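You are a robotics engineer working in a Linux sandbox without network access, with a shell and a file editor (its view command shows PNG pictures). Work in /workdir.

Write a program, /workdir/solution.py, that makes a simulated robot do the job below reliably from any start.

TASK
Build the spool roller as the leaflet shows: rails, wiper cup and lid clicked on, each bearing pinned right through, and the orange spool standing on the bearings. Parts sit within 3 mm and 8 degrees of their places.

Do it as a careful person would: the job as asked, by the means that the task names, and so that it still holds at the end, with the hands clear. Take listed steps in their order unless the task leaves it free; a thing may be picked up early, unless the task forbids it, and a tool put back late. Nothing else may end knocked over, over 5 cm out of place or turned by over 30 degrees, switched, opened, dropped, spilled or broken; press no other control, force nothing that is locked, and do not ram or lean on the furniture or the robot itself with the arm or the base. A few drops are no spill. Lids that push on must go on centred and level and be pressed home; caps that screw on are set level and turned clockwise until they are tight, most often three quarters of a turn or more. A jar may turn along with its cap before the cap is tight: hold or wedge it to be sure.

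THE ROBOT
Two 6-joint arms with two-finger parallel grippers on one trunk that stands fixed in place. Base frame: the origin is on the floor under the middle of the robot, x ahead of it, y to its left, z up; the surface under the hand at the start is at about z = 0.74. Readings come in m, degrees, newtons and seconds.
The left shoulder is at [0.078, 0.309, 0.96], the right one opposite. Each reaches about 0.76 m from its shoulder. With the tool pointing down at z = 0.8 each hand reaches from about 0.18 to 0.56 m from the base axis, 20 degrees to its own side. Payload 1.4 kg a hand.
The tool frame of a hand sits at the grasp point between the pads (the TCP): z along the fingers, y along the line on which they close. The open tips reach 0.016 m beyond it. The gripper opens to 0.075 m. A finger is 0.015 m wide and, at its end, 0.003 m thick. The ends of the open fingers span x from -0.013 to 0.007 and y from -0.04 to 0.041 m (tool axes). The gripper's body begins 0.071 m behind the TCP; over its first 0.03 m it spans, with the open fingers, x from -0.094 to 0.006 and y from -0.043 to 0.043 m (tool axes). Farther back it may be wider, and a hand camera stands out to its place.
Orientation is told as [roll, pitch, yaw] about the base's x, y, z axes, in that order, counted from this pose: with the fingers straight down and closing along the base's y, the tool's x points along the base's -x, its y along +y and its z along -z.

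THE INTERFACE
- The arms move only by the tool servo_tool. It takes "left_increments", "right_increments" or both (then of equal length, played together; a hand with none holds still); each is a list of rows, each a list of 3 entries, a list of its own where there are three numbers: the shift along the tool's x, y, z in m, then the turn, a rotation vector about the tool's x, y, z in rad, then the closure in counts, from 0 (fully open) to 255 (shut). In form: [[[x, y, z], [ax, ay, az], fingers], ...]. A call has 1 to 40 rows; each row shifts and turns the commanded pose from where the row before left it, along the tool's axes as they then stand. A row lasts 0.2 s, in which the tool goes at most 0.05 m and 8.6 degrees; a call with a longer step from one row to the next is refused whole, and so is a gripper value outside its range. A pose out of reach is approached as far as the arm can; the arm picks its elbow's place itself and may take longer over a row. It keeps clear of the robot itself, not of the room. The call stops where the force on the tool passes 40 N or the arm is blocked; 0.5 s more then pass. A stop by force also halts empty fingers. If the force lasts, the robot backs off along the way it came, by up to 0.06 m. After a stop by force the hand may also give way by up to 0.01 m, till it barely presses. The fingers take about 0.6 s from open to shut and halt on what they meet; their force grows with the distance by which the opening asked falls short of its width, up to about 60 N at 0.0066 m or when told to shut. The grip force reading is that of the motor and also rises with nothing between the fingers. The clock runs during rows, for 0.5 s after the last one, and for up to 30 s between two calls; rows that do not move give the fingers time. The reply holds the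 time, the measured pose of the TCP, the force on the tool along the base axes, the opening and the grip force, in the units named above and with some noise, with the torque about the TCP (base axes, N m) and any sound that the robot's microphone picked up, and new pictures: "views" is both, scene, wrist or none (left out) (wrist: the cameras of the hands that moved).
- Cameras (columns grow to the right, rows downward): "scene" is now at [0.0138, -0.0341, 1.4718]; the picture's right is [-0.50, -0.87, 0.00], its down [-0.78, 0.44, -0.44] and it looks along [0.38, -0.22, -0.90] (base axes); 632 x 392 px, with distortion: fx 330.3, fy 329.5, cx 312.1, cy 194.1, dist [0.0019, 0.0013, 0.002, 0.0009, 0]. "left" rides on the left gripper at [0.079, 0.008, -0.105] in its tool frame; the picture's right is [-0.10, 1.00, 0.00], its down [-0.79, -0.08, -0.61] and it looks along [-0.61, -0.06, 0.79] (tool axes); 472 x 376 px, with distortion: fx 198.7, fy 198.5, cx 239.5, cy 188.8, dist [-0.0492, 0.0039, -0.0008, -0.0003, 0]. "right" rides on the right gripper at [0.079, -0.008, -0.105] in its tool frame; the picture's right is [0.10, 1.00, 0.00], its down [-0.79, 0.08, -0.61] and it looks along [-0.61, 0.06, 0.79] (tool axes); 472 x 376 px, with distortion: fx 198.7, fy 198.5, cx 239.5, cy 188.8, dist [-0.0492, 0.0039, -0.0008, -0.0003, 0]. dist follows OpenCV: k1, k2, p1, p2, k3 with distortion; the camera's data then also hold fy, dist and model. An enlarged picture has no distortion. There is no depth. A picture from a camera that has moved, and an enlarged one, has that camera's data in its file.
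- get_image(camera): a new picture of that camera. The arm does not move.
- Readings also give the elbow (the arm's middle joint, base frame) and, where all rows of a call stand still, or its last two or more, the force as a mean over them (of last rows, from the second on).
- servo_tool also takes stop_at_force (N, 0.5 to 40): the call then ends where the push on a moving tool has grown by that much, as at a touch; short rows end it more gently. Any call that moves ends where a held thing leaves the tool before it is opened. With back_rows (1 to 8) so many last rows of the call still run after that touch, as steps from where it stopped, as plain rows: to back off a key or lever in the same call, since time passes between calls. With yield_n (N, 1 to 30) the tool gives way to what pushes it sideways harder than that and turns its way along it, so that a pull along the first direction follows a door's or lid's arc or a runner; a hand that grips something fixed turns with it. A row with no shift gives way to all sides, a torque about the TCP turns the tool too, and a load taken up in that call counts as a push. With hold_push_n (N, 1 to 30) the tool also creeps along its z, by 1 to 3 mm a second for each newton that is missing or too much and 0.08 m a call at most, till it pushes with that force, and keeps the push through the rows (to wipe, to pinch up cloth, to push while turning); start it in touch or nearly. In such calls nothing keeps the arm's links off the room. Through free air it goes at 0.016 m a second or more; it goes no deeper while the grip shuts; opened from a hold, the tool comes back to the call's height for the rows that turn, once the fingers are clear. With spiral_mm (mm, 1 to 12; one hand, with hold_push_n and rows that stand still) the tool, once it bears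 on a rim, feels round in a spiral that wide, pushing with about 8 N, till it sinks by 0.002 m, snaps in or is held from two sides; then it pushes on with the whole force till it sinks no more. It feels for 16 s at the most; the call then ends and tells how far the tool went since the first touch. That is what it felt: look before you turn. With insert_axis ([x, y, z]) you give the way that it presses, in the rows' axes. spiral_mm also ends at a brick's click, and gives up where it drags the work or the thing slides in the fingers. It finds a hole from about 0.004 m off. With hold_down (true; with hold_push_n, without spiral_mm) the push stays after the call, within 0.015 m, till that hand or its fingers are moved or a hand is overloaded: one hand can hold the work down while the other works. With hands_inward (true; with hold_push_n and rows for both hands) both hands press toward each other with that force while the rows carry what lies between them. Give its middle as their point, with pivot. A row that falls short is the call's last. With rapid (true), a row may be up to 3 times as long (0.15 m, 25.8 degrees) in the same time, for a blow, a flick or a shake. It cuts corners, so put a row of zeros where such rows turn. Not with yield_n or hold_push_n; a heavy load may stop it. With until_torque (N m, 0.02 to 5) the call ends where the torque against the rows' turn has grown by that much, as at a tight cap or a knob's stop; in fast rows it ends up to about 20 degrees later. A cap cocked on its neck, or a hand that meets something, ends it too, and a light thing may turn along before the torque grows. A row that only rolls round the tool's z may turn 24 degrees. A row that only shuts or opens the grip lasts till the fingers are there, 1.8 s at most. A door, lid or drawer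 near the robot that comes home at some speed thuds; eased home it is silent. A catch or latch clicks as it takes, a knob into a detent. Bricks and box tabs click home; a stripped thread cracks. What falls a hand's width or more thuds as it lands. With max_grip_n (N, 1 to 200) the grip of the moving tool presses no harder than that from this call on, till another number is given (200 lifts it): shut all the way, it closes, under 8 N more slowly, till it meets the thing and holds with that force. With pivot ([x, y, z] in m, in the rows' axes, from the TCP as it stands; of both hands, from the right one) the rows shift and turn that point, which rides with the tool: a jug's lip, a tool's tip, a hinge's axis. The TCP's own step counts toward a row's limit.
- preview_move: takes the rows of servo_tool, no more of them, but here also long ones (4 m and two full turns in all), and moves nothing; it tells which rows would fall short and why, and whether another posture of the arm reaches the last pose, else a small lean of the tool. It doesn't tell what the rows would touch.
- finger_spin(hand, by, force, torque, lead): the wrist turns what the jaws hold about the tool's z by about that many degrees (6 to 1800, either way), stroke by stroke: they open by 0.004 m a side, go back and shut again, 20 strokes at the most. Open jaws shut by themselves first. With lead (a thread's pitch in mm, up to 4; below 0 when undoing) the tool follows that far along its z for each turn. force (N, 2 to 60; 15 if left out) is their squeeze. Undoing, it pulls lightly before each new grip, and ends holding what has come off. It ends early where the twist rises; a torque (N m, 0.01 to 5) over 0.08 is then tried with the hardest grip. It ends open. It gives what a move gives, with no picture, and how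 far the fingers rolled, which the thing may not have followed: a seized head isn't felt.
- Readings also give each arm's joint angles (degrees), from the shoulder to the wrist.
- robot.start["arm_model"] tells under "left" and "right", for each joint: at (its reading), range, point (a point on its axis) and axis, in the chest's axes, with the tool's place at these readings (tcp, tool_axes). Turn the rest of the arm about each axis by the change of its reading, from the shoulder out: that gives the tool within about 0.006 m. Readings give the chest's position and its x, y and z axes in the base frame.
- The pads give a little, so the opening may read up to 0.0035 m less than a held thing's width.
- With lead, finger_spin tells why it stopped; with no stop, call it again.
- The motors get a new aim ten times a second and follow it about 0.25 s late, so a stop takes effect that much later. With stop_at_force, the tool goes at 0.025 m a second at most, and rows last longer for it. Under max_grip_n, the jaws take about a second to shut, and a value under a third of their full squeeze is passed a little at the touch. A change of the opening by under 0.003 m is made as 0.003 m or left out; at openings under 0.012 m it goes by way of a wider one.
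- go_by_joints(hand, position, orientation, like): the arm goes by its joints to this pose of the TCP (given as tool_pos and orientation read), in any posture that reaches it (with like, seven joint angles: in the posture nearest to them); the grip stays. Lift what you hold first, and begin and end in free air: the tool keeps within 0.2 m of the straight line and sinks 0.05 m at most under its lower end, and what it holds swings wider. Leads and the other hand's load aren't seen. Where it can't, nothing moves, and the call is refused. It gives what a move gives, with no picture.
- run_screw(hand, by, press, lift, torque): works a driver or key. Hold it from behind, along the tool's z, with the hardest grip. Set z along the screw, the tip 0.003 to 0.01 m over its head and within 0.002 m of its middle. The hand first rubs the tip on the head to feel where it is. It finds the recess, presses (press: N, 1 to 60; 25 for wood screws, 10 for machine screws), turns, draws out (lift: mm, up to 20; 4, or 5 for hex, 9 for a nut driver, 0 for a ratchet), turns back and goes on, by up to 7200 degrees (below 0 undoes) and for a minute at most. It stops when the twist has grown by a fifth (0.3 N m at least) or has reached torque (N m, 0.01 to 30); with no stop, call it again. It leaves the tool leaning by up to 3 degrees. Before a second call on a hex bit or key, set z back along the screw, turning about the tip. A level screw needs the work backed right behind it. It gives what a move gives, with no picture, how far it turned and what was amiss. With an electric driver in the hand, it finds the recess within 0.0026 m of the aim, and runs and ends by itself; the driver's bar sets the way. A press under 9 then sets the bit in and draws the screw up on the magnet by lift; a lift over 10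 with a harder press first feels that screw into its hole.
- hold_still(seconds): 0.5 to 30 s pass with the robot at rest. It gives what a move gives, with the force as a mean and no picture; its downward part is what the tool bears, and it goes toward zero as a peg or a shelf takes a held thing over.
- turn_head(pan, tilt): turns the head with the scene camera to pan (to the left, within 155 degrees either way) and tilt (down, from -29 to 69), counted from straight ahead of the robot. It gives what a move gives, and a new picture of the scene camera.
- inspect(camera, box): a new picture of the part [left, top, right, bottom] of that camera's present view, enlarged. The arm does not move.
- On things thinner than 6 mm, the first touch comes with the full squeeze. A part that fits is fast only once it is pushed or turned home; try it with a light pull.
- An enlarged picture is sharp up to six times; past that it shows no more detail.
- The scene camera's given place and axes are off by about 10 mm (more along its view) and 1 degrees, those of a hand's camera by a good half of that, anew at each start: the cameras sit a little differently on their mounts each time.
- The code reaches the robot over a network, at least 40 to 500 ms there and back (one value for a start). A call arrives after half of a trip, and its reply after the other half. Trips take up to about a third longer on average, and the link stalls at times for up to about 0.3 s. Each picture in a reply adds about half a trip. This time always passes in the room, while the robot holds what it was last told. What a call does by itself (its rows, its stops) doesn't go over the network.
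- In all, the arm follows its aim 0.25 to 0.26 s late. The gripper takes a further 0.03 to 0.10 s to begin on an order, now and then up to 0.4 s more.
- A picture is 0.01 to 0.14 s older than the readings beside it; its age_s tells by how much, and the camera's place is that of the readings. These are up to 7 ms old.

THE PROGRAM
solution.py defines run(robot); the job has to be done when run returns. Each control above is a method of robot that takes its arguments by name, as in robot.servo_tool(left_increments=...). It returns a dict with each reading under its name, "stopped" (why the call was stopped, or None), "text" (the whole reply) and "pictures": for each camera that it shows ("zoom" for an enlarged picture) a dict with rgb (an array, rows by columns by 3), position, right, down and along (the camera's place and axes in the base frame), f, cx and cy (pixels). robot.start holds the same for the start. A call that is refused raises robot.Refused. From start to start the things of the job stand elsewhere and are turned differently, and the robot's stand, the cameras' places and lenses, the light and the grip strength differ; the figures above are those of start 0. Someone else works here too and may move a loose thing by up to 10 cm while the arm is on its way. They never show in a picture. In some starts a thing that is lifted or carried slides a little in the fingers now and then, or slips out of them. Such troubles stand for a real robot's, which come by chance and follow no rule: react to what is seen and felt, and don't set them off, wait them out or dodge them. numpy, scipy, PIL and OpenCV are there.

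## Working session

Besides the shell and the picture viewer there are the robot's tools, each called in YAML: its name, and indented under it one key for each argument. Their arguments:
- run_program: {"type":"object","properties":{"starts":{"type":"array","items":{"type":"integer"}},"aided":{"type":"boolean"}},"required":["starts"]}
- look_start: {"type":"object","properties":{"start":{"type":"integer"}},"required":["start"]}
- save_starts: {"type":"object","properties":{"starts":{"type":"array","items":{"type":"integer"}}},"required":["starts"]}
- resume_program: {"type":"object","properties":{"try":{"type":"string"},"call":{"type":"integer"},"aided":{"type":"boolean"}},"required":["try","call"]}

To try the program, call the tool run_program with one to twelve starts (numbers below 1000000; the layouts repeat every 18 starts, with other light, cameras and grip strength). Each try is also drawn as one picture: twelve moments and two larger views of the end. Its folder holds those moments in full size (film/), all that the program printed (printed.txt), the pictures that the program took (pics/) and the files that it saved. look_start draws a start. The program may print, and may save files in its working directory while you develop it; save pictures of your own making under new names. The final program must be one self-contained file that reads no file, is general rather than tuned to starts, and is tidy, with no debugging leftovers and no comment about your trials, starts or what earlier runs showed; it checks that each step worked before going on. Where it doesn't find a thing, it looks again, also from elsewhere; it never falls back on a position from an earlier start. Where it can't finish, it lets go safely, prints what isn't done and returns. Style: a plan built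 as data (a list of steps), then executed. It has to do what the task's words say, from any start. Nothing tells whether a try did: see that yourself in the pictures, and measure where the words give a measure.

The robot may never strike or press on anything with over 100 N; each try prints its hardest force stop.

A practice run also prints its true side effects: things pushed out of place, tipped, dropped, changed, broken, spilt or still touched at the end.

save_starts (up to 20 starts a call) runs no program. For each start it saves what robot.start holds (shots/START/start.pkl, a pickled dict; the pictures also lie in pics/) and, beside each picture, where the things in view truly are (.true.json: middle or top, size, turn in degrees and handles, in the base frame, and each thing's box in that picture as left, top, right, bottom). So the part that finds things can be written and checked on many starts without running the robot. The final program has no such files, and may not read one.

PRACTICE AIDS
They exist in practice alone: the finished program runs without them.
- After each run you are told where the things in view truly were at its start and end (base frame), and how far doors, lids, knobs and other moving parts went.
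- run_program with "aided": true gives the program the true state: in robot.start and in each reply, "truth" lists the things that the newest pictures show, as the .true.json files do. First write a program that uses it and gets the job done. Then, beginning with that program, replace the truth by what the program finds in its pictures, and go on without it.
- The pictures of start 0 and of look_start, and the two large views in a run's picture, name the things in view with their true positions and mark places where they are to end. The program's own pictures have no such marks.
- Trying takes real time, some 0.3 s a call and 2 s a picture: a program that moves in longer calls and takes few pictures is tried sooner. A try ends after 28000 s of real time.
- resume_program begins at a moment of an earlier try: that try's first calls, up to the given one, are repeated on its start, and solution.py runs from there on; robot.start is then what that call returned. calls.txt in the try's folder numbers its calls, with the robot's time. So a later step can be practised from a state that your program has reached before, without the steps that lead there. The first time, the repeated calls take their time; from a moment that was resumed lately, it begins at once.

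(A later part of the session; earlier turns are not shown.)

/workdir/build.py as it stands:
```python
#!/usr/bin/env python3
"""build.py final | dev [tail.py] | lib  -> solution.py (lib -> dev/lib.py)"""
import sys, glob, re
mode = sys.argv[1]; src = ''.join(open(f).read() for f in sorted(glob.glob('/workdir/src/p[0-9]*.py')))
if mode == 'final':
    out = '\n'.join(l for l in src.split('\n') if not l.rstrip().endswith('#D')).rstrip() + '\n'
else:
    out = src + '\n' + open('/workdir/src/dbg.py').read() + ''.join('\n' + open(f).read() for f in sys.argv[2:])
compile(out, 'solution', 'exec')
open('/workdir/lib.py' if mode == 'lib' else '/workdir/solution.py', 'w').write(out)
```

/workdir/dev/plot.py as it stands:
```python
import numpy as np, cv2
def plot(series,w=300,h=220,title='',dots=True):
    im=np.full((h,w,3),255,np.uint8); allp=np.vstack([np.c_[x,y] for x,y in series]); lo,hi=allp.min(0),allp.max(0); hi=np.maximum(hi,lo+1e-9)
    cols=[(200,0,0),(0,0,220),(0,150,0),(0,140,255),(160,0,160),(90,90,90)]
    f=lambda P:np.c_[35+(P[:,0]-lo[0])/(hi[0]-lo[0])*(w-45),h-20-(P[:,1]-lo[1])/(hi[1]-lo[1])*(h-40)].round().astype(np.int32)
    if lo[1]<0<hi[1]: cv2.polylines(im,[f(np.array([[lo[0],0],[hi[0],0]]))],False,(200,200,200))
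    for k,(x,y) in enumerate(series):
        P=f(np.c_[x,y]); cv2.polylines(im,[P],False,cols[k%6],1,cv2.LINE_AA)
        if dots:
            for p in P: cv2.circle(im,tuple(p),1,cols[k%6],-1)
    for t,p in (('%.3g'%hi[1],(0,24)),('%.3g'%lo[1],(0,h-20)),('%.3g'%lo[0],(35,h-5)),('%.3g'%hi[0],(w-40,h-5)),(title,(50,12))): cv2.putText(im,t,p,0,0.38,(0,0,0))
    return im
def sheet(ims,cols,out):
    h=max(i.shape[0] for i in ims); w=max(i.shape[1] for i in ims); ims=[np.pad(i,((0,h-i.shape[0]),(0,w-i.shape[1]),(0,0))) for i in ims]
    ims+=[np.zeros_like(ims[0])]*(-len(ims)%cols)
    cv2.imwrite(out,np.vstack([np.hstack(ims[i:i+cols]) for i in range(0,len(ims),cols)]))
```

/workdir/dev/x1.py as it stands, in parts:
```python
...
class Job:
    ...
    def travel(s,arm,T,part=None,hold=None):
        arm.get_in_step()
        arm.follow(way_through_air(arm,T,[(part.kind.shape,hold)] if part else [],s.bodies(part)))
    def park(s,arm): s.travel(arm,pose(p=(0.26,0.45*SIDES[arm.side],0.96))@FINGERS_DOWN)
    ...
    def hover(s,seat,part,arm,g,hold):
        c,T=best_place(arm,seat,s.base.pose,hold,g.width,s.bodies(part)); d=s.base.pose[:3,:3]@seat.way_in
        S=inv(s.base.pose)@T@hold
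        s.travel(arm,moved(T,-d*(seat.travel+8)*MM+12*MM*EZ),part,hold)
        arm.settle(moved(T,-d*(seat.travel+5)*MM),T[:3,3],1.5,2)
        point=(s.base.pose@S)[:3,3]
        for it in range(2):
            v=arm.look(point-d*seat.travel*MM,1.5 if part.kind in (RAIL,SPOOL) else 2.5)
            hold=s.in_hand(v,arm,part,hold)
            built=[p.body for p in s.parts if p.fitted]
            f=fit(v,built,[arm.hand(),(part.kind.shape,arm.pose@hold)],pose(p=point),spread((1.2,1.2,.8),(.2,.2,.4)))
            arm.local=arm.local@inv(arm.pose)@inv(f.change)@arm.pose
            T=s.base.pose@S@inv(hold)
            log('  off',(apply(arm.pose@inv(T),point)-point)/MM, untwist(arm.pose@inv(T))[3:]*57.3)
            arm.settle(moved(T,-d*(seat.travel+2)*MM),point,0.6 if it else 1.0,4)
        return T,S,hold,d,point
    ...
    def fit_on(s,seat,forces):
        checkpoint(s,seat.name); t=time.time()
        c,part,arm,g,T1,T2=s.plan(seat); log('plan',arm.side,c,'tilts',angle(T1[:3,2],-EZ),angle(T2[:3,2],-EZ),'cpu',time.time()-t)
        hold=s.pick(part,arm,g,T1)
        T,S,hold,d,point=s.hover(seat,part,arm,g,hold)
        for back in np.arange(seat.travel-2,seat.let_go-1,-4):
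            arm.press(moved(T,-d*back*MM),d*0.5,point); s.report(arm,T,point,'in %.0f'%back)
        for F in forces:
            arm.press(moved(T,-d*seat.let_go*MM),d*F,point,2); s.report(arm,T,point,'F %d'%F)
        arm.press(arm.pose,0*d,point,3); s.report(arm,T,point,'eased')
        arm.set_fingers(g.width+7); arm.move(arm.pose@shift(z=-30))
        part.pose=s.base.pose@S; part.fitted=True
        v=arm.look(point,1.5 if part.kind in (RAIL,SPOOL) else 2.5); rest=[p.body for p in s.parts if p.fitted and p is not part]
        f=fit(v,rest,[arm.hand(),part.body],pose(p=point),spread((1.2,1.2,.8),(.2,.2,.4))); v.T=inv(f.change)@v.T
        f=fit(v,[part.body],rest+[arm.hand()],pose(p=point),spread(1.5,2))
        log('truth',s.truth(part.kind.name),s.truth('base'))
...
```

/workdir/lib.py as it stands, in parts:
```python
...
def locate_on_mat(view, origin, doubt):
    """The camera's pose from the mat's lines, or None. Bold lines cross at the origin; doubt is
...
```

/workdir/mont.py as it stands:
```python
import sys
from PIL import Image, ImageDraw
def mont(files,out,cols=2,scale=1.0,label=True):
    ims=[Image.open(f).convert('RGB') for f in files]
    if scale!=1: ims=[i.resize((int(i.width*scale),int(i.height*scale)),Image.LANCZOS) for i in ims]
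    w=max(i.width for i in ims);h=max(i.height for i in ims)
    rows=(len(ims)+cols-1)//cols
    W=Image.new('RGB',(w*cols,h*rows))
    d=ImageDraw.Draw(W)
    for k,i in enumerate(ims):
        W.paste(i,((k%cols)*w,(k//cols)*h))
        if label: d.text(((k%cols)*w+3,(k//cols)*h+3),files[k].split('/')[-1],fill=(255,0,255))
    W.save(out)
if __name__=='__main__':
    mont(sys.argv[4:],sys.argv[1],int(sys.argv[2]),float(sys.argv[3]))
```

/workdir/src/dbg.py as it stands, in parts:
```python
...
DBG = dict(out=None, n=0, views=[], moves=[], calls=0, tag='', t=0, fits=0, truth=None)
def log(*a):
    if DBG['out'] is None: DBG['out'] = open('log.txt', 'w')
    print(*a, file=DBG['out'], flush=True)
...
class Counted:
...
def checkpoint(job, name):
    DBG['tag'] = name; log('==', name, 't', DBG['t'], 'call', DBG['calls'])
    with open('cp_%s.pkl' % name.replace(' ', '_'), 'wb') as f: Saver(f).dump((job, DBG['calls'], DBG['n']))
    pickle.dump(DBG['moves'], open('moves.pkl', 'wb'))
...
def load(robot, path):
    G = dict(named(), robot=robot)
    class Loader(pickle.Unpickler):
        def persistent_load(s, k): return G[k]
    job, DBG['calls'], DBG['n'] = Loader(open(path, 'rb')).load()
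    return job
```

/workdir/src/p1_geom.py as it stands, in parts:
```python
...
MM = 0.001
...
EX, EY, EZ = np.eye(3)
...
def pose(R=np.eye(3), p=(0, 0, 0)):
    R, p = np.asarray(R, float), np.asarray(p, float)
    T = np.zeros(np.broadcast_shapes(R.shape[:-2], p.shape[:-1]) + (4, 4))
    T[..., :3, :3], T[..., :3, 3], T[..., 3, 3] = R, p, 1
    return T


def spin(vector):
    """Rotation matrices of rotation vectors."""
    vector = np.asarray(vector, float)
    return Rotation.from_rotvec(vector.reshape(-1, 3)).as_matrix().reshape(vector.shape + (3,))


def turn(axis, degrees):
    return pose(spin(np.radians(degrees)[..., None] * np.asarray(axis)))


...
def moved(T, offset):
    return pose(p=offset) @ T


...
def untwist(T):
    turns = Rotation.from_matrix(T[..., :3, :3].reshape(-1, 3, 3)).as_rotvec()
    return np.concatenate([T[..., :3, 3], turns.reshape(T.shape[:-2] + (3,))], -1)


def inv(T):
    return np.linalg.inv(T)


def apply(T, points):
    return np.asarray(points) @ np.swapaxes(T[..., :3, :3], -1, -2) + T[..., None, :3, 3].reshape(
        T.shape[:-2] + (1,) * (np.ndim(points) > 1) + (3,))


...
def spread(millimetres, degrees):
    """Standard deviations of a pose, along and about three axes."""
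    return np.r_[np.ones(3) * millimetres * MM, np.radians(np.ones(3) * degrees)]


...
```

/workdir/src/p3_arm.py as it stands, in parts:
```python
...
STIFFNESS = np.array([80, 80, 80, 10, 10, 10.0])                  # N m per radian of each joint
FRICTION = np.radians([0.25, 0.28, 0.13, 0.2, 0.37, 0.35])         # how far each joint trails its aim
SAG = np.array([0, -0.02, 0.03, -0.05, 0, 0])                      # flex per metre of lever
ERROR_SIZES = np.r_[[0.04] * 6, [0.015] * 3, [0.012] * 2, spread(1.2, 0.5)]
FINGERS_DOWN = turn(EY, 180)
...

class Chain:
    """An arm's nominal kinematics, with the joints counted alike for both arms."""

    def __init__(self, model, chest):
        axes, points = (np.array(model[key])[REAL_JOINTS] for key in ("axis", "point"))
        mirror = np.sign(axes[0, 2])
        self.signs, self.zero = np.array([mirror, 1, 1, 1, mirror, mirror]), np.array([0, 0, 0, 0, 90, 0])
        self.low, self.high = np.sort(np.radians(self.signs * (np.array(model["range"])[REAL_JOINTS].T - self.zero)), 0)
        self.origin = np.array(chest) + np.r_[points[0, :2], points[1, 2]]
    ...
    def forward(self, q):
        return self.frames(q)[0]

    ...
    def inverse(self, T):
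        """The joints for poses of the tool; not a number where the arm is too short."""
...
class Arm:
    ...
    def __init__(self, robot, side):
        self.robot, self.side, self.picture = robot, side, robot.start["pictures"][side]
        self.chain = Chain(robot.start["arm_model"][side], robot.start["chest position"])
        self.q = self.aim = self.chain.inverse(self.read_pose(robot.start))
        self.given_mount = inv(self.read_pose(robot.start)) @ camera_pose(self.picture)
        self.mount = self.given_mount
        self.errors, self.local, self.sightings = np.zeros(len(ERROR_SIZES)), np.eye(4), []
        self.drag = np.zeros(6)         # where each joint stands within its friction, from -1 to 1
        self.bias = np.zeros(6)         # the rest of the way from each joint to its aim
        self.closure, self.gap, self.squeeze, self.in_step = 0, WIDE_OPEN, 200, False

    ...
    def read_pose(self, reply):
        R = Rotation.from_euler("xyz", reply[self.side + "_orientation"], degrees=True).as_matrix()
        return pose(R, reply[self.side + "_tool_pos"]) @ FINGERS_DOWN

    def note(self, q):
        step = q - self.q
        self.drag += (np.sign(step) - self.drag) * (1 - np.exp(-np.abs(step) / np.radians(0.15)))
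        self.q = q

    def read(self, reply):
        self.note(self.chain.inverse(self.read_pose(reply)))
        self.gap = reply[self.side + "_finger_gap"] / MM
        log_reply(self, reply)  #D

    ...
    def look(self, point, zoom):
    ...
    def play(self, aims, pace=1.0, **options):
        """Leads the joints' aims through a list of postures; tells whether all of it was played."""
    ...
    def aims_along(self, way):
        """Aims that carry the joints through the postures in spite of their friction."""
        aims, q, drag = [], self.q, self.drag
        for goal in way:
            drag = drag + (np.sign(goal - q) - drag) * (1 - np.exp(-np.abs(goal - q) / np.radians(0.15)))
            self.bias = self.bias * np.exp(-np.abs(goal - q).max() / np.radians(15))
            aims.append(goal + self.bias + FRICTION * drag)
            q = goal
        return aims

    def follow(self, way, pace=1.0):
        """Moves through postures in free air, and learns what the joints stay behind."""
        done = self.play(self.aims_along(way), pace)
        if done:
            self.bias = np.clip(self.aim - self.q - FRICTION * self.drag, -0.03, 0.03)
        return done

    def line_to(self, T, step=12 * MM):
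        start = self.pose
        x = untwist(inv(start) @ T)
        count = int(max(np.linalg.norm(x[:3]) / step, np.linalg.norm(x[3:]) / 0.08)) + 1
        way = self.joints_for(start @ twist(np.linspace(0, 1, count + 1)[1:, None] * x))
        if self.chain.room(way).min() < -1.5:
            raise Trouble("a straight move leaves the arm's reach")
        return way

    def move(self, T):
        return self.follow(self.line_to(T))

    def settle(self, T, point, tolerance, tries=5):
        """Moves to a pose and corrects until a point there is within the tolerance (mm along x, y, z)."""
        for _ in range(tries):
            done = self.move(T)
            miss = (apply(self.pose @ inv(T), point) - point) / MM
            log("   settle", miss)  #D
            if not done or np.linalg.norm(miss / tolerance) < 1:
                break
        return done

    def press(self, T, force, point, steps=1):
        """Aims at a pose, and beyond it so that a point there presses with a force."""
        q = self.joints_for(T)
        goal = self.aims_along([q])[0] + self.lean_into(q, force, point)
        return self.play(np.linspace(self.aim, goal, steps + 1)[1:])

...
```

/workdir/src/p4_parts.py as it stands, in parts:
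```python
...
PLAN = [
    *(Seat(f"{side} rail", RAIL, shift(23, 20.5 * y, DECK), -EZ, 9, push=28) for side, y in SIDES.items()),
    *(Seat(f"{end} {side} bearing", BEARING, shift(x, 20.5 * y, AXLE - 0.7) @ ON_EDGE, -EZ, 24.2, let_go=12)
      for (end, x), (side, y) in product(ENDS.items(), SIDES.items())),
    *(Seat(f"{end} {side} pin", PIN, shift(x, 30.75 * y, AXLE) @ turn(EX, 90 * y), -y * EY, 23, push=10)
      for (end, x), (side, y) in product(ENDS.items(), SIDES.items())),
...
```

```bash
cd /workdir; d=$(ls -d runs/*/ | tail -1); sed -n '/== left rail/,$p' $d/log.txt | grep -v "bold\| mat \|learn" | cut -c1-170 | head -130
```

```text
== left rail t 59.2 call 22
plan left 0.5079321398418547 tilts 9.999999999999975 9.999999999999975 cpu 0.5121414661407471
   way rise (0, 0) spare 10.0 1
   way rise (0, 0) spare 7.9 37
  view 9 left left rail t 69.9 call 26
   fit match 0.92 n 441 surprise 0.3 [ 0.57 -0.22 -0.05 -0.13 -0.04  0.35]
part at [450.57 -33.24 739.95] [([0.45, -0.033, 0.758], -84.0, 0), ([0.444, -0.102, 0.758], -99.0, 0)]
   settle [0.05 0.5  3.99]
   settle [-2.29  1.96 -3.75]
   settle [ 0.88 -1.8   0.58]
   settle [-1.11 -0.01 -2.93]
   settle [-0.29  2.    0.98]
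gap 19.8 moved [-0.79  0.13 -0.38  0.08 -0.1  -0.1 ]
gap 19.8
   way rise (20, 20) spare 1.5 20
   settle [ 0.08  1.54 -1.64]
   settle [-1.56 -1.47 -0.76]
  view 10 left left rail t 83.9 call 37
   fit match 0.83 n 491 surprise 0.8 [-0.37 -0.17  0.76  0.05 -0.09 -0.14]
   fit match 0.93 n 248 surprise 1.7 [ 0.04 -0.51 -0.85  0.07 -0.09 -0.07]
  off [-1.31 -0.99 13.34] [-0.25  0.25  0.24]
   settle [2.74 0.29 0.62]
   settle [-1.24 -0.45 -0.12]
   settle [ 0.23  1.66 -0.04]
   settle [-0.61 -1.48 -0.2 ]
  view 11 left left rail t 87.6 call 42
   fit match 0.84 n 491 surprise 0.0 [ 0.02 -0.03 -0.    0.01 -0.01  0.01]
   fit match 0.94 n 247 surprise 0.1 [ 0.18  0.11  0.19  0.01 -0.04  0.02]
  off [-0.96 -1.57 10.58] [-0.41  0.16  0.11]
   settle [ 0.52  0.7  -0.49]
   settle [-2.09  0.99 -0.21]
   settle [ 2.15 -0.79  1.57]
   settle [ 0.24 -0.45 -0.91]
in 7 off [1.26 0.21 8.55] rot [-0.28 -0.1  -0.33] F [-9.1, 4.5, 0.2] gap 19.8
in 3 off [ 0.55 -0.87  8.59] rot [-0.19 -0.3  -0.32] F [7.9, -4.0, 1.5] gap 19.8
F 3 off [ 0.55 -0.12  8.  ] rot [-0.09 -0.31 -0.3 ] F [1.5, -1.5, 5.9] gap 19.8
F 6 off [0.55 0.39 7.5 ] rot [-0.09 -0.31 -0.2 ] F [-1.9, 1.5, 8.2] gap 19.8
   !! 95.9 None ['heard: snap']
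F 10 off [-0.43  1.38 -1.53] rot [ 0.3  -0.21 -0.14] F [0.3, 0.8, 9.4] gap 20.0
F 15 off [-0.43  2.71 -2.46] rot [ 0.3  -0.01 -0.04] F [-5.0, 3.8, 14.0] gap 19.8
F 20 off [-0.97  2.24 -2.97] rot [ 0.4   0.09 -0.12] F [1.4, 0.2, 18.6] gap 19.8
F 25 off [-1.72  1.86 -3.25] rot [ 0.5  -0.01 -0.31] F [-1.5, 1.0, 23.0] gap 19.8
F 30 off [-3.35  2.34 -6.02] rot [ 0.7   0.49 -0.38] F [-4.8, 4.1, 27.5] gap 20.0
eased off [-0.23  0.27 -0.1 ] rot [ 0.11 -0.4  -0.47] F [9.9, -4.9, 0.2] gap 19.8
  view 12 left left rail t 104.5 call 59
   fit match 0.94 n 236 surprise 0.1 [-0.1   0.07  0.22  0.02 -0.03  0.02]
   fit match 0.89 n 370 surprise 0.1 [-0.02  0.08  0.28  0.11 -0.   -0.31]
truth [([0.455, 0.06, 0.77], -90.0, 0), ([0.444, -0.102, 0.758], -99.0, 0)] [([0.432, 0.04, 0.75], -90.0, 0)]
== right rail t 104.5 call 59
plan right 0.38108682248092046 tilts 4.999999999999992 4.999999999999992 cpu 0.25400519371032715
   way rise (0, 0) spare 5.0 32
   way rise (40, 120) spare 1.0 48
  view 13 right right rail t 125.2 call 64
   fit match 0.93 n 279 surprise 0.1 [-0.06  0.71 -0.   -0.   -0.03 -0.32]
part at [ 443.94 -101.29  740.  ] [([0.455, 0.06, 0.77], -90.0, 0), ([0.444, -0.102, 0.758], -99.0, 0)]
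   settle [ 0.79 -0.29  0.94]
   settle [-1.3  -0.31 -0.9 ]
   settle [ 0.34 -0.11 -1.84]
   settle [1.02 0.3  0.84]
gap 19.8 moved [ 0.48  0.41 -1.59  0.38  0.11 -0.21]
gap 19.8
   way rise (0, 60) spare 1.5 28
   settle [ 0.26 -0.82 -3.31]
   settle [-0.24 -0.99 -0.97]
  view 14 right right rail t 140.2 call 74
   fit match 0.86 n 483 surprise 0.5 [-0.33 -0.12 -0.39 -0.07 -0.2  -0.17]
   fit match 0.90 n 342 surprise 9.8 [ 0.33  2.32  1.88  0.01  0.05 -0.25]
  off [-1.13 -3.89 10.52] [-0.17  0.16 -0.1 ]
   settle [-2.1  -1.34  0.12]
   settle [-3.56 -1.2  -1.9 ]
   settle [-3.   -2.11 -2.42]
   settle [-3.14 -1.5  -2.34]
  view 15 right right rail t 143.9 call 79
   fit match 0.86 n 483 surprise 0.0 [ 0.04 -0.   -0.16 -0.03 -0.06  0.  ]
   fit match 0.89 n 343 surprise 1.6 [-0.69  1.05 -0.23  0.03 -0.09  0.17]
  off [-2.25 -2.47  9.22] [-0.36  0.56 -0.31]
   settle [-2.6  -2.15 -1.39]
   settle [-2.94 -2.55 -1.91]
   settle [-2.76 -2.31 -1.9 ]
   settle [-1.08  0.53 -5.27]
in 7 off [ 0.44 -0.86  6.54] rot [-0.09  0.05 -0.07] F [5.7, 4.8, -0.9] gap 19.8
in 3 off [-0.36 -0.03  1.85] rot [-0.28  0.35  0.02] F [-4.8, -4.1, 0.4] gap 19.8
F 3 off [-0.56 -0.03  0.67] rot [-0.19  0.06  0.22] F [-8.7, -8.0, 1.6] gap 19.8
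F 6 off [-0.3  -0.77 -0.12] rot [-0.29  0.16  0.12] F [-9.2, -5.7, 4.6] gap 19.8
F 10 off [-0.16 -0.96 -0.92] rot [-0.19 -0.04  0.02] F [-9.5, -6.2, 8.7] gap 19.8
   !! 153.4 None ['heard: snap']
F 15 off [-0.58 -0.64 -3.19] rot [-0.39  0.06  0.11] F [-8.7, -5.4, 14.1] gap 19.8
F 20 off [-0.26 -1.42 -3.6 ] rot [-0.3  -0.04  0.12] F [3.0, 1.9, 18.0] gap 19.8
F 25 off [-0.79 -1.4  -4.87] rot [-0.49  0.06  0.11] F [-5.3, -4.3, 22.3] gap 19.8
F 30 off [-1.64 -2.63 -7.14] rot [-0.78  0.47  0.09] F [1.9, 1.7, 26.2] gap 19.8
eased off [ 0.44 -0.11  0.36] rot [-0.19  0.06  0.12] F [10.2, 7.0, 1.1] gap 20.0
  view 16 right right rail t 160.6 call 96
   fit match 0.91 n 408 surprise 0.8 [-0.44 -0.04  0.64 -0.02 -0.02 -0.05]
   fit match 0.90 n 350 surprise 0.0 [ 0.14  0.01 -0.1   0.25 -0.17  0.09]
truth [([0.455, 0.06, 0.77], -90.0, 0), ([0.455, 0.019, 0.77], -90.0, 0)] [([0.432, 0.04, 0.75], -90.0, 0)]
== far left bearing t 160.6 call 96
plan left 0.223489524609245 tilts 0.0 9.999999999999975 cpu 0.2005164623260498
   way rise (70, 70) spare 7.8 56
   way rise (0, 0) spare 10.0 25
  view 17 left far left bearing t 180.9 call 101
   fit match 0.77 n 175 surprise 0.3 [-0.75 -0.1  -0.02 -0.08  0.   -1.16]
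part at [398.25 189.9  757.98] [([0.335, 0.19, 0.758], 0.0, 90), ([0.399, 0.19, 0.758], 0.0, 90), ([0.463, 0.19, 0.758], 0.0, 90), ([0.527, 0.19, 0.758], 0.0, 90)]
   settle [ 0.3   1.06 -1.6 ]
   settle [-2.37  0.89 -1.08]
   settle [ 4.5  -2.1   3.02]
   settle [0.41 0.89 1.15]
   settle [-0.68 -0.2  -1.09]
gap 8.5 moved [ 0.51  0.59  0.31 -0.11  0.2   0.2 ]
gap 8.5
   way rise (20, 20) spare 1.5 32
   settle [ 1.24 -1.31 -0.45]
   settle [ 1.15  2.15 -1.85]
  view 18 left far left bearing t 197.6 call 112
   fit match 0.64 n 198 surprise 0.4 [-0.4  -0.14 -0.16  0.02 -0.17 -0.12]
   fit match 0.92 n 1231 surprise 5.7 [ 1.56  1.21  0.75 -0.25  0.14 -0.02]
  off [-0.32  0.42 27.19] [ 0.18 -0.27  0.71]
   settle [-2.81  0.15  1.19]
   settle [ 3.33 -2.07  1.66]
   settle [-3.4   0.62 -3.86]
   settle [-0.26  0.08  1.11]
  view 19 left far left bearing t 201.4 call 117
   fit match 0.66 n 198 surprise 0.2 [ 0.01  0.   -0.04 -0.14  0.02 -0.12]
   fit match 0.90 n 1254 surprise 1.1 [-0.17 -0.59 -0.36  0.14 -0.02 -0.15]
  off [ 0.39  1.39 27.53] [ 0.29 -0.15 -0.1 ]
   settle [ 0.22  0.78 -0.22]
   settle [-0.03  0.61 -1.1 ]
   settle [-1.29  0.41  1.35]
   settle [ 0.61 -0.43 -1.68]
in 22 off [ 0.85  1.29 22.11] rot [-0.14 -0.18  0.14] F [-5.6, 3.3, 0.5] gap 8.3
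in 18 off [ 0.25  0.07 19.81] rot [-0.14 -0.18  0.04] F [-7.6, 4.5, -0.2] gap 8.3
```

```bash
cd /workdir; d=runs/014_start14; tail -14 $d/log.txt | cut -c1-150; python3 mont.py v/a.png 3 1.0 $d/v/{010,014,016,017,018,020}.png
```

```text
   settle [ 0.22  0.78 -0.22]
   settle [-0.03  0.61 -1.1 ]
   settle [-1.29  0.41  1.35]
   settle [ 0.61 -0.43 -1.68]
in 22 off [ 0.85  1.29 22.11] rot [-0.14 -0.18  0.14] F [-5.6, 3.3, 0.5] gap 8.3
in 18 off [ 0.25  0.07 19.81] rot [-0.14 -0.18  0.04] F [-7.6, 4.5, -0.2] gap 8.3
in 14 off [-0.13 -0.16 14.12] rot [-0.23 -0.27 -0.08] F [2.1, -1.1, 0.3] gap 8.3
F 1 off [-1.18  0.1   9.16] rot [-0.04  0.22 -0.05] F [-3.2, 1.4, 1.1] gap 8.3
eased off [-0.68  0.46  9.66] rot [-0.23  0.22  0.12] F [6.8, -4.4, 0.7] gap 8.3
  view 20 left far left bearing t 212.6 call 129
   fit match 0.91 n 789 surprise 2.1 [-1.14 -1.12 -0.38 -0.04  0.   -0.12]
   fit match 0.74 n 81 surprise 0.4 [ 0.13  0.54 -0.73  0.19 -0.   -0.15]
truth [([0.335, 0.19, 0.758], 0.0, 90), ([0.497, 0.06, 0.778], 0.0, 90), ([0.463, 0.19, 0.758], 0.0, 90), ([0.527, 0.19, 0.758], 0.0, 90)] [([0.432, 0
== end t 212.6 call 129
```

View /workdir/v/a.png

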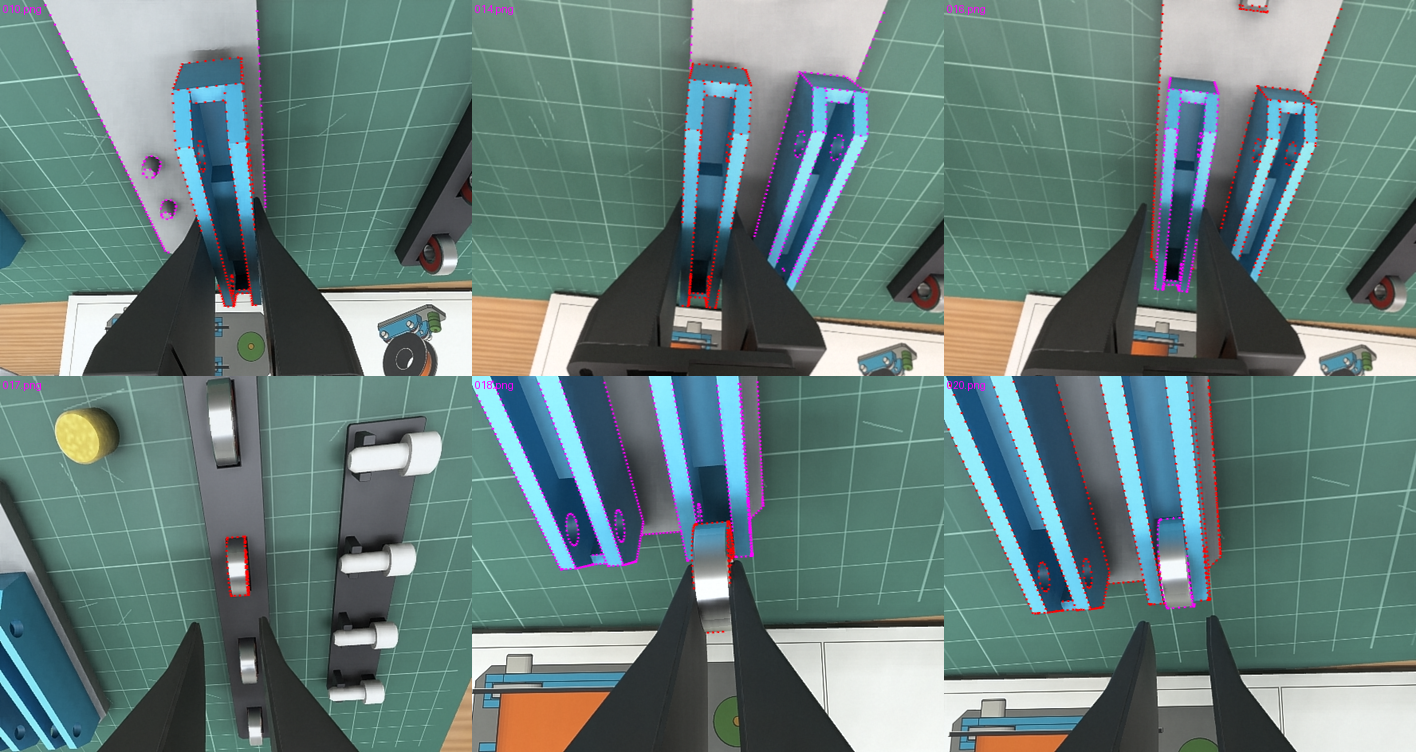

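```bash
cd /workdir; cat > t15.py <<'EOF'
exec(open('dev/plot.py').read()); import pickle,sys
M=pickle.load(open('runs/014_start14/moves.pkl','rb'))
ims=[]
for side in ('left','right'):
    m=[x for x in M if x[0]==side]; A=np.degrees([x[1] for x in m]); Q=np.degrees([x[2] for x in m]); E=A-Q
    ok=(np.abs(np.diff(A,axis=0)).max(1)<3)&(np.abs(E[1:]).max(1)<1.5)&(np.abs(E[:-1]).max(1)<1.5)
    dA,dQ=np.diff(A,axis=0)[ok],np.diff(Q,axis=0)[ok]
    for j in range(6):
        o=np.argsort(dA[:,j]); o=o[np.abs(dA[o,j])<1.6]
        ims.append(plot([(dA[o,j],dQ[o,j]),([-1,1],[-1,1])],250,240,f'{side} j{j} dq/daim'))
    for j in range(6):
        o=np.argsort(dQ[:,j]); o=o[np.abs(dQ[o,j])<1.6]
        ims.append(plot([(dQ[o,j],E[1:][ok][o,j])],250,200,f'{side} j{j} e vs dq'))
sheet(ims,6,'v/a.png')
EOF
python3 t15.py
```

```text
(no output)
```

View /workdir/v/a.png

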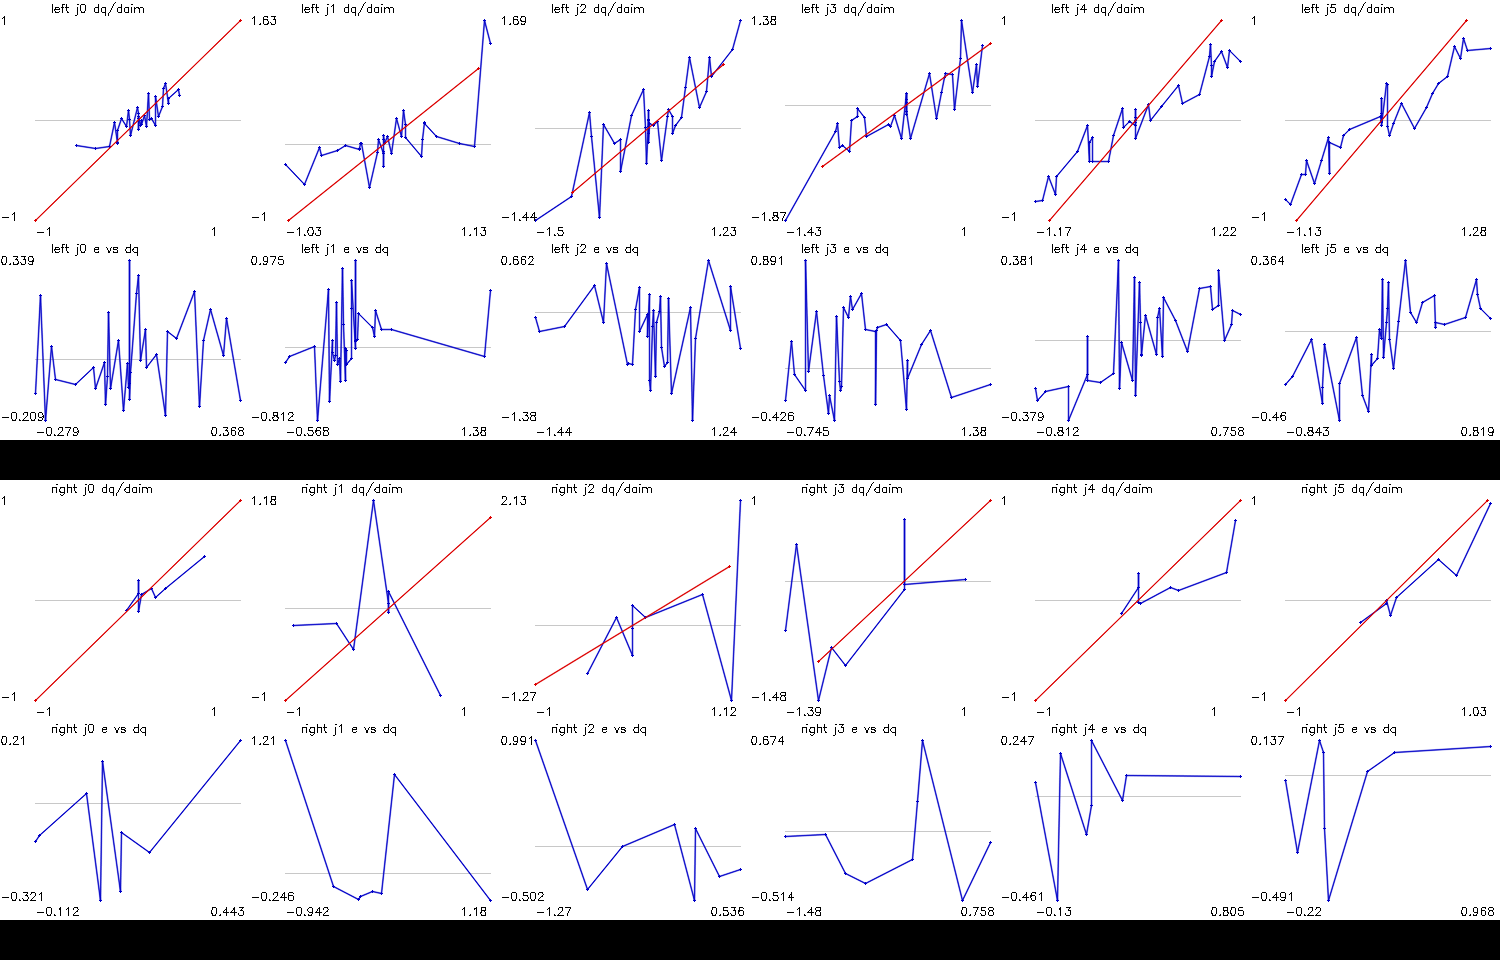

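```bash
cd /workdir; cat > dev/r.py <<'EOF'
def run(robot):
    robot=Counted(robot); job=load(robot,'/workdir/runs/014_start14/cp_left_rail.pkl'); rng=np.random.default_rng(1); out=[]; cam=[]
    for side,T0 in (('left',pose(p=(0.42,0.17,0.83))@turn(EZ,-10)@turn(EY,-8)@FINGERS_DOWN),('right',pose(p=(0.50,0.0,0.84))@turn(EY,-28)@FINGERS_DOWN)):
        a=job.arms[side]; job.travel(a,T0)
        def nudge(T,gain,rows=1,still=0,rot=0.0):
            x=np.r_[T[:3,3]-a.pose[:3,3],untwist(T@inv(a.pose))[3:]*rot]*gain
            C=a.chain.forward(a.aim); goal=a.chain.inverse(pose(spin(x[3:])@C[:3,:3],C[:3,3]+x[:3]))
            a.play(list(np.linspace(a.aim,goal,rows+1)[1:])+[goal]*still)
        for rep in range(7):
            for name,f in (('g.8',lambda T:nudge(T,.8)),('g1',lambda T:nudge(T,1)),('g1slow',lambda T:nudge(T,1,3,1)),('g.6',lambda T:nudge(T,.6))):
                T=moved(T0,rng.uniform(-5,5,3)*MM); nudge(T,1,1,0,1); e=[(a.pose[:3,3]-T[:3,3])/MM]
                for k in range(4): f(T); e.append((a.pose[:3,3]-T[:3,3])/MM)
                out.append((side,name,np.array(e)))
                if rep<4:
                    q0=a.q.copy(); drag=a.drag.copy(); v=a.look(apply(a.pose,0.12*EZ),1.3); S=locate_on_mat(v,job.origin,0.005)
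                    if S is not None: cam.append((side,q0,a.q.copy(),a.aim.copy(),drag,S@inv(a.mount),a.pose))
        job.park(a)
    pickle.dump((out,cam),open('ctl.pkl','wb')); checkpoint(job,'end')
EOF
python3 build.py dev dev/x1.py dev/r.py
```

```text
(no output)
```

resume_program:
  try: "014_start14"
  call: 22
  aided: true

```text
start 14: the program ran to its end; ended at 358 s after 318 calls; force stops 0; side effects: none; picture: runs/015_start14/film.png
truly, at the start (base frame, m): ball bearing middle [0.335, 0.19, 0.758], turned 0.0 degrees; white axle pin middle [0.353, 0.26, 0.759], turned 0.0 degrees; ball bearing middle [0.399, 0.19, 0.758], turned 0.0 degrees; white axle pin middle [0.401, 0.26, 0.759], turned 180.0 degrees; ball bearing middle [0.463, 0.19, 0.758], turned 0.0 degrees; white axle pin middle [0.449, 0.26, 0.759], turned 180.0 degrees; ball bearing middle [0.527, 0.19, 0.758], turned 0.0 degrees; white axle pin middle [0.497, 0.26, 0.759], turned 0.0 degrees; yellow felt plug middle [0.333, 0.131, 0.753], turned 61.0 degrees; orange filament spool middle [0.445, -0.2, 0.816], turned -85.0 degrees; blue rail middle [0.45, -0.033, 0.758], turned -84.0 degrees; blue rail middle [0.444, -0.102, 0.758], turned -99.0 degrees; green wiper cup middle [0.279, 0.158, 0.754], turned 68.0 degrees; green wiper lid middle [0.325, -0.082, 0.752], turned -90.0 degrees; blue whistle middle [0.357, 0.513, 0.748], turned -10.0 degrees; roller base middle [0.432, 0.04, 0.75], turned -90.0 degrees
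truly, at the end (base frame, m): ball bearing middle [0.335, 0.19, 0.758], turned 0.0 degrees; white axle pin middle [0.353, 0.26, 0.759], turned 0.0 degrees; ball bearing middle [0.399, 0.19, 0.758], turned 0.0 degrees; white axle pin middle [0.401, 0.26, 0.759], turned 180.0 degrees; ball bearing middle [0.463, 0.19, 0.758], turned 0.0 degrees; white axle pin middle [0.449, 0.26, 0.759], turned 180.0 degrees; ball bearing middle [0.527, 0.19, 0.758], turned 0.0 degrees; white axle pin middle [0.497, 0.26, 0.759], turned 0.0 degrees; yellow felt plug middle [0.333, 0.131, 0.753], turned 61.0 degrees; orange filament spool middle [0.445, -0.2, 0.816], turned -85.0 degrees; blue rail middle [0.45, -0.033, 0.758], turned -84.0 degrees; blue rail middle [0.444, -0.102, 0.758], turned -99.0 degrees; green wiper cup middle [0.279, 0.158, 0.754], turned 68.0 degrees; green wiper lid middle [0.325, -0.082, 0.752], turned -90.0 degrees; blue whistle middle [0.357, 0.513, 0.748], turned -10.0 degrees; yellow boat middle [0.467, 0.52, 0.75], turned 8.0 degrees
```

```bash
cd /workdir; cat > t16.py <<'EOF'
from lib import *
import glob
out,cam=pickle.load(open(sorted(glob.glob('runs/*/ctl.pkl'))[-1],'rb'))
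for side in ('left','right'):
    for name in ('g.6','g.8','g1','g1slow'):
        E=np.array([e for s,n,e in out if s==side and n==name]); print(side,name,np.sqrt((E**2).mean(0)).round(1).tolist())
    C=[c for c in cam if c[0]==side]
    D=np.array([np.r_[(c[5]-c[6])[:3,3]/MM,np.degrees(untwist(c[5]@inv(c[6]))[3:])] for c in C]); print(len(C),'true-model sd',D.std(0),'mean',D.mean(0))
    print('q change reading->picture',np.degrees([c[2]-c[1] for c in C]).std(0))
    print((D-D.mean(0))[:8])
EOF
python3 t16.py
```

```text
left g.6 [[1.3, 1.7, 2.8], [0.7, 0.5, 1.2], [0.8, 0.9, 0.8], [0.6, 0.3, 0.5], [0.3, 0.3, 0.4]]
left g.8 [[1.0, 1.6, 2.3], [1.5, 0.9, 1.2], [0.6, 0.9, 1.7], [1.3, 0.9, 1.5], [0.8, 0.7, 0.5]]
left g1 [[1.9, 1.0, 2.6], [1.2, 0.8, 1.1], [0.9, 0.4, 0.9], [0.9, 0.5, 0.9], [0.6, 0.4, 0.9]]
left g1slow [[1.4, 1.2, 2.8], [1.3, 0.9, 1.7], [0.6, 0.5, 1.0], [0.5, 0.4, 0.9], [0.6, 0.3, 1.0]]
16 true-model sd [0.28 0.71 0.13 0.02 0.02 0.09] mean [ 0.38  0.12  0.22 -0.11 -0.03  0.27]
q change reading->picture [0.05 0.04 0.06 0.06 0.03 0.04]
[[-0.12  0.16 -0.05 -0.01  0.01 -0.01]
 [ 0.26  1.11  0.15  0.02 -0.01  0.13]
 [ 0.03  0.03  0.14  0.04 -0.03 -0.  ]
 [-0.1  -0.29  0.04  0.02 -0.01 -0.02]
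 [-0.06  0.15  0.01  0.01 -0.02  0.01]
 [ 0.2  -0.31 -0.26 -0.01 -0.   -0.  ]
 [ 0.07  0.1  -0.17 -0.01  0.04  0.04]
 [-0.37 -0.85 -0.24 -0.    0.02 -0.09]]
right g.6 [[1.3, 1.8, 3.9], [0.4, 0.9, 2.3], [0.9, 0.7, 1.7], [0.9, 0.6, 1.4], [0.9, 0.5, 1.2]]
right g.8 [[2.0, 1.9, 2.9], [0.6, 0.4, 1.4], [0.8, 0.4, 0.8], [0.3, 0.3, 1.1], [0.5, 0.5, 1.1]]
right g1 [[1.0, 2.4, 4.3], [0.9, 1.1, 2.5], [1.2, 1.2, 2.9], [1.3, 1.2, 3.5], [0.8, 0.4, 1.2]]
right g1slow [[1.1, 1.1, 3.5], [1.0, 0.4, 1.4], [0.7, 0.8, 1.7], [1.3, 1.1, 2.5], [1.2, 0.7, 2.3]]
16 true-model sd [0.6  0.91 0.22 0.02 0.02 0.1 ] mean [ 1.12 -0.49  1.31  0.21  0.05  0.  ]
q change reading->picture [0.03 0.06 0.12 0.09 0.04 0.04]
[[-0.76  1.41  0.25  0.02 -0.03  0.13]
 [-0.85  0.83 -0.17 -0.    0.01  0.1 ]
 [-0.58  1.03 -0.    0.01 -0.02  0.09]
 [ 0.55 -1.24 -0.16 -0.05  0.01 -0.14]
 [ 0.52 -1.05 -0.3  -0.03  0.01 -0.1 ]
 [-0.51  0.99 -0.02  0.02 -0.    0.12]
 [-0.3   0.28  0.13  0.03  0.01  0.02]
 [ 0.69 -0.93 -0.04 -0.04  0.   -0.11]]
```

```bash
cd /workdir; cat > t16.py <<'EOF'
from lib import *
import glob
out,cam=pickle.load(open('runs/015_start14/ctl.pkl','rb')); M=pickle.load(open('runs/015_start14/moves.pkl','rb'))
for side in ('left','right'):
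    m=[x for x in M if x[0]==side]; Q=np.degrees([x[2] for x in m]); A=np.degrees([x[1] for x in m])
    C=[c for c in cam if c[0]==side]; idx=[int(np.argmin(np.abs(Q-np.degrees(c[1])).sum(1))) for c in C]
    y=np.array([np.degrees(untwist(c[5]@inv(c[6]))[5]) for c in C]); y-=y.mean()
    print(side,'yaw',y); print('  e',np.array([(A-Q)[i,0] for i in idx]))
    for b in (0.08,0.12,0.16,0.2):
        t=Q[0,0]; z=[]
        for q in Q[:,0]: t=np.clip(t,q-b,q+b); z.append(t-q)
        z=np.array(z)[idx]; print('  b',b,'resid',(y-z).std().round(3),'of',y.std().round(3),z if b==0.12 else '')
EOF
python3 t16.py
```

```text
left yaw [-0.01  0.13 -0.   -0.02  0.01 -0.    0.04 -0.09 -0.11  0.09 -0.04 -0.08  0.17 -0.1   0.11 -0.1 ]
  e [-0.01 -0.32 -0.1   0.05  0.   -0.11  0.08  0.21  0.22  0.11 -0.03  0.01 -0.23  0.08 -0.15  0.05]
  b 0.08 resid 0.055 of 0.085 
  b 0.12 resid 0.043 of 0.085 [-0.05  0.09 -0.09 -0.08  0.09  0.05  0.04 -0.12 -0.08  0.07  0.02 -0.08  0.12 -0.12  0.08 -0.12]
  b 0.16 resid 0.048 of 0.085 
  b 0.2 resid 0.073 of 0.085 
right yaw [ 0.13  0.1   0.09 -0.14 -0.1   0.12  0.02 -0.11  0.02 -0.09 -0.09 -0.12 -0.11  0.08  0.1   0.07]
  e [-0.18 -0.2  -0.19 -0.    0.07 -0.14 -0.02  0.13 -0.27 -0.19 -0.08 -0.03  0.17 -0.12 -0.17 -0.22]
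  b 0.08 resid 0.047 of 0.098 
  b 0.12 resid 0.037 of 0.098 [ 0.12  0.11  0.11 -0.12 -0.12  0.1  -0.   -0.11 -0.1  -0.11 -0.1  -0.12 -0.08  0.12  0.09  0.1 ]
  b 0.16 resid 0.038 of 0.098 
  b 0.2 resid 0.064 of 0.098 
```

```bash
cd /workdir; python3 - <<'EOF'
s=open('src/p3_arm.py').read()
s=s.replace("FRICTION = np.radians([0.25, 0.28, 0.13, 0.2, 0.37, 0.35])         # how far each joint trails its aim\n","FRICTION = np.radians([0.28, 0.25, 0.13, 0.15, 0.25, 0.25])        # how far each joint trails its aim\nPLAY = np.radians(0.13)                                            # slack in the first joint's gear\n")
s=s.replace("self.q = self.aim = self.chain.inverse(self.read_pose(robot.start))","self.q = self.aim = self.motors = self.chain.inverse(self.read_pose(robot.start))")
s=s.replace('''    def note(self, q):
        step = q - self.q
        self.drag += (np.sign(step) - self.drag) * (1 - np.exp(-np.abs(step) / np.radians(0.15)))
        self.q = q
''','''    def note(self, motors):
        q = np.r_[np.clip(self.q[0], motors[0] - PLAY, motors[0] + PLAY), motors[1:]]
        self.drag, self.q, self.motors = dragged(self.drag, q - self.q), q, motors
''')
s=s.replace('''class Chain:''','''def dragged(drag, step):
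    """Where joints stand within their friction, from -1 to 1, after a step."""
    return drag + (np.sign(step) - drag) * (1 - np.exp(-(step / np.radians(0.4)) ** 2))


class Chain:''')
s=s.replace("            drag = drag + (np.sign(goal - q) - drag) * (1 - np.exp(-np.abs(goal - q) / np.radians(0.15)))\n","            drag = dragged(drag, goal - q)\n")
s=s.replace("        self.drag = np.zeros(6)         # where each joint stands within its friction, from -1 to 1\n        self.bias = np.zeros(6)         # the rest of the way from each joint to its aim\n","        self.drag = np.zeros(6)\n        self.bias = np.zeros(6)         # how far each joint rests from its aim, friction aside\n")
i=s.index('    def follow('); j=s.index('    def line_to(')
s=s[:i]+'''    def play_freely(self, aims, pace=1.0):
        """Plays aims in free air, and learns by how much the joints stay behind."""
        done = self.play(aims, pace)
        if done:
            self.bias = np.clip(self.aim - self.q - FRICTION * self.drag, -0.03, 0.03)
        return done

    def follow(self, way, pace=1.0):
        return self.play_freely(self.aims_along(way), pace)

'''+s[j:]
i=s.index('    def settle('); j=s.index('    def press(')
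s=s[:i]+'''    def nudge(self, offset):
        aim = self.chain.inverse(moved(self.chain.forward(self.aim), 0.7 * offset))
        if np.isnan(aim).any():
            return False
        heading = np.sign(aim[0] - self.aim[0]) * min(1, abs(aim[0] - self.aim[0]) / np.radians(0.06))
        aim[0] += 0.7 * (PLAY * heading - abs(heading) * (self.motors[0] - self.q[0]))
        return self.play_freely([aim])

    def settle(self, T, point, tolerance, tries=4):
        """Moves to a pose and corrects until a point there is within the tolerance (mm along x, y, z)."""
        change = untwist(inv(self.pose) @ T)
        done = self.move(T) if np.abs(change / spread(2.5, 0.8)).max() > 1 else True
        for _ in range(tries):
            miss = apply(self.pose @ inv(T), point) - point
            log("   settle", miss / MM)  #D
            if not done or np.linalg.norm(miss / MM / tolerance) < 1:
                break
            done = self.nudge(-miss)
        return done

'''+s[j:]
open('src/p3_arm.py','w').write(s)
s=open('dev/x1.py').read()
s=s.replace("arm.settle(moved(T,-d*(seat.travel+5)*MM),T[:3,3],1.5,2)","arm.settle(moved(T,-d*(seat.travel+7)*MM),T[:3,3],2.5,2)").replace("arm.settle(moved(T,-d*(seat.travel+2)*MM),point,0.6 if it else 1.0,4)","arm.settle(moved(T,-d*(seat.travel+2.5)*MM),point,(0.5 if it else 0.8)+np.abs(d),4)")
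s=s.replace("        for F in forces:\n","        for F in forces:\n            if 'snap' in DBG['last']['text']: log({k:v for k,v in DBG['last'].items() if 'snap' in str(v) and k!='text'}); break\n")
open('dev/x1.py','w').write(s)
EOF
cat > dev/r.py <<'EOF'
def run(robot):
    robot=Counted(robot); job=load(robot,'/workdir/runs/014_start14/cp_end.pkl')
    for a in job.arms.values(): a.motors=a.q
    for seat in [PLAN[k] for k in (3,4,5,6,8)]:
        job.fit_on(seat,[2,4,6,9,12,15,20] if seat.push else [1.5])
    checkpoint(job,'end')
EOF
python3 build.py dev dev/x1.py dev/r.py
```

```text
(no output)
```

resume_program:
  try: "014_start14"
  call: 129
  aided: true

```text
start 14: the program crashed; ended at 315 s after 86 calls; force stops 0; side effects: none; picture: runs/016_start14/film.png
truly, at the start (base frame, m): ball bearing middle [0.335, 0.19, 0.758], turned 0.0 degrees; white axle pin middle [0.353, 0.26, 0.759], turned 0.0 degrees; ball bearing middle [0.399, 0.19, 0.758], turned 0.0 degrees; white axle pin middle [0.401, 0.26, 0.759], turned 180.0 degrees; ball bearing middle [0.463, 0.19, 0.758], turned 0.0 degrees; white axle pin middle [0.449, 0.26, 0.759], turned 180.0 degrees; ball bearing middle [0.527, 0.19, 0.758], turned 0.0 degrees; white axle pin middle [0.497, 0.26, 0.759], turned 0.0 degrees; yellow felt plug middle [0.333, 0.131, 0.753], turned 61.0 degrees; orange filament spool middle [0.445, -0.2, 0.816], turned -85.0 degrees; blue rail middle [0.45, -0.033, 0.758], turned -84.0 degrees; blue rail middle [0.444, -0.102, 0.758], turned -99.0 degrees; green wiper cup middle [0.279, 0.158, 0.754], turned 68.0 degrees; green wiper lid middle [0.325, -0.082, 0.752], turned -90.0 degrees; blue whistle middle [0.357, 0.513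, 0.748], turned -10.0 degrees; roller base middle [0.432, 0.04, 0.75], turned -90.0 degrees
truly, at the end (base frame, m): ball bearing middle [0.496, 0.02, 0.767], turned 0.0 degrees; white axle pin middle [0.353, 0.26, 0.759], turned 0.0 degrees; ball bearing middle [0.504, -0.016, 0.755], turned 177.0 degrees; white axle pin middle [0.401, 0.26, 0.759], turned 180.0 degrees; ball bearing middle [0.414, 0.061, 0.778], turned 180.0 degrees; white axle pin middle [0.449, 0.26, 0.759], turned 180.0 degrees; ball bearing middle [0.408, 0.022, 0.756], turned -77.0 degrees; white axle pin middle [0.497, 0.26, 0.759], turned 0.0 degrees; yellow felt plug middle [0.333, 0.131, 0.753], turned 61.0 degrees; orange filament spool middle [0.445, -0.2, 0.816], turned -85.0 degrees; blue rail middle [0.455, 0.06, 0.77], turned -90.0 degrees; blue rail middle [0.47, -0.031, 0.758], turned 74.0 degrees; green wiper cup middle [0.279, 0.158, 0.754], turned 68.0 degrees; green wiper lid middle [0.325, -0.082, 0.752], turned -90.0 degrees; roller base middle [0.432, 0.04, 0.75], turned -90.0 degrees; leaflet middle [0.693, 0.094, 0.873], turned -95.0 degrees
Traceback (most recent call last):
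  File "solution.py", line 1162, in run
    job.fit_on(seat,[2,4,6,9,12,15,20] if seat.push else [1.5])
    ~~~~~~~~~~^^^^^^^^^^^^^^^^^^^^^^^^^^^^^^^^^^^^^^^^^^^^^^^^^
  File "solution.py", line 1141, in fit_on
    c,part,arm,g,T1,T2=s.plan(seat); log('plan',arm.side,c,'tilts',angle(T1[:3,2],-EZ),angle(T2[:3,2],-EZ),'cpu',time.time()-t)
    ^^^^^^^^^^^^^^^^^^
ValueError: not enough values to unpack (expected 6, got 1)
```

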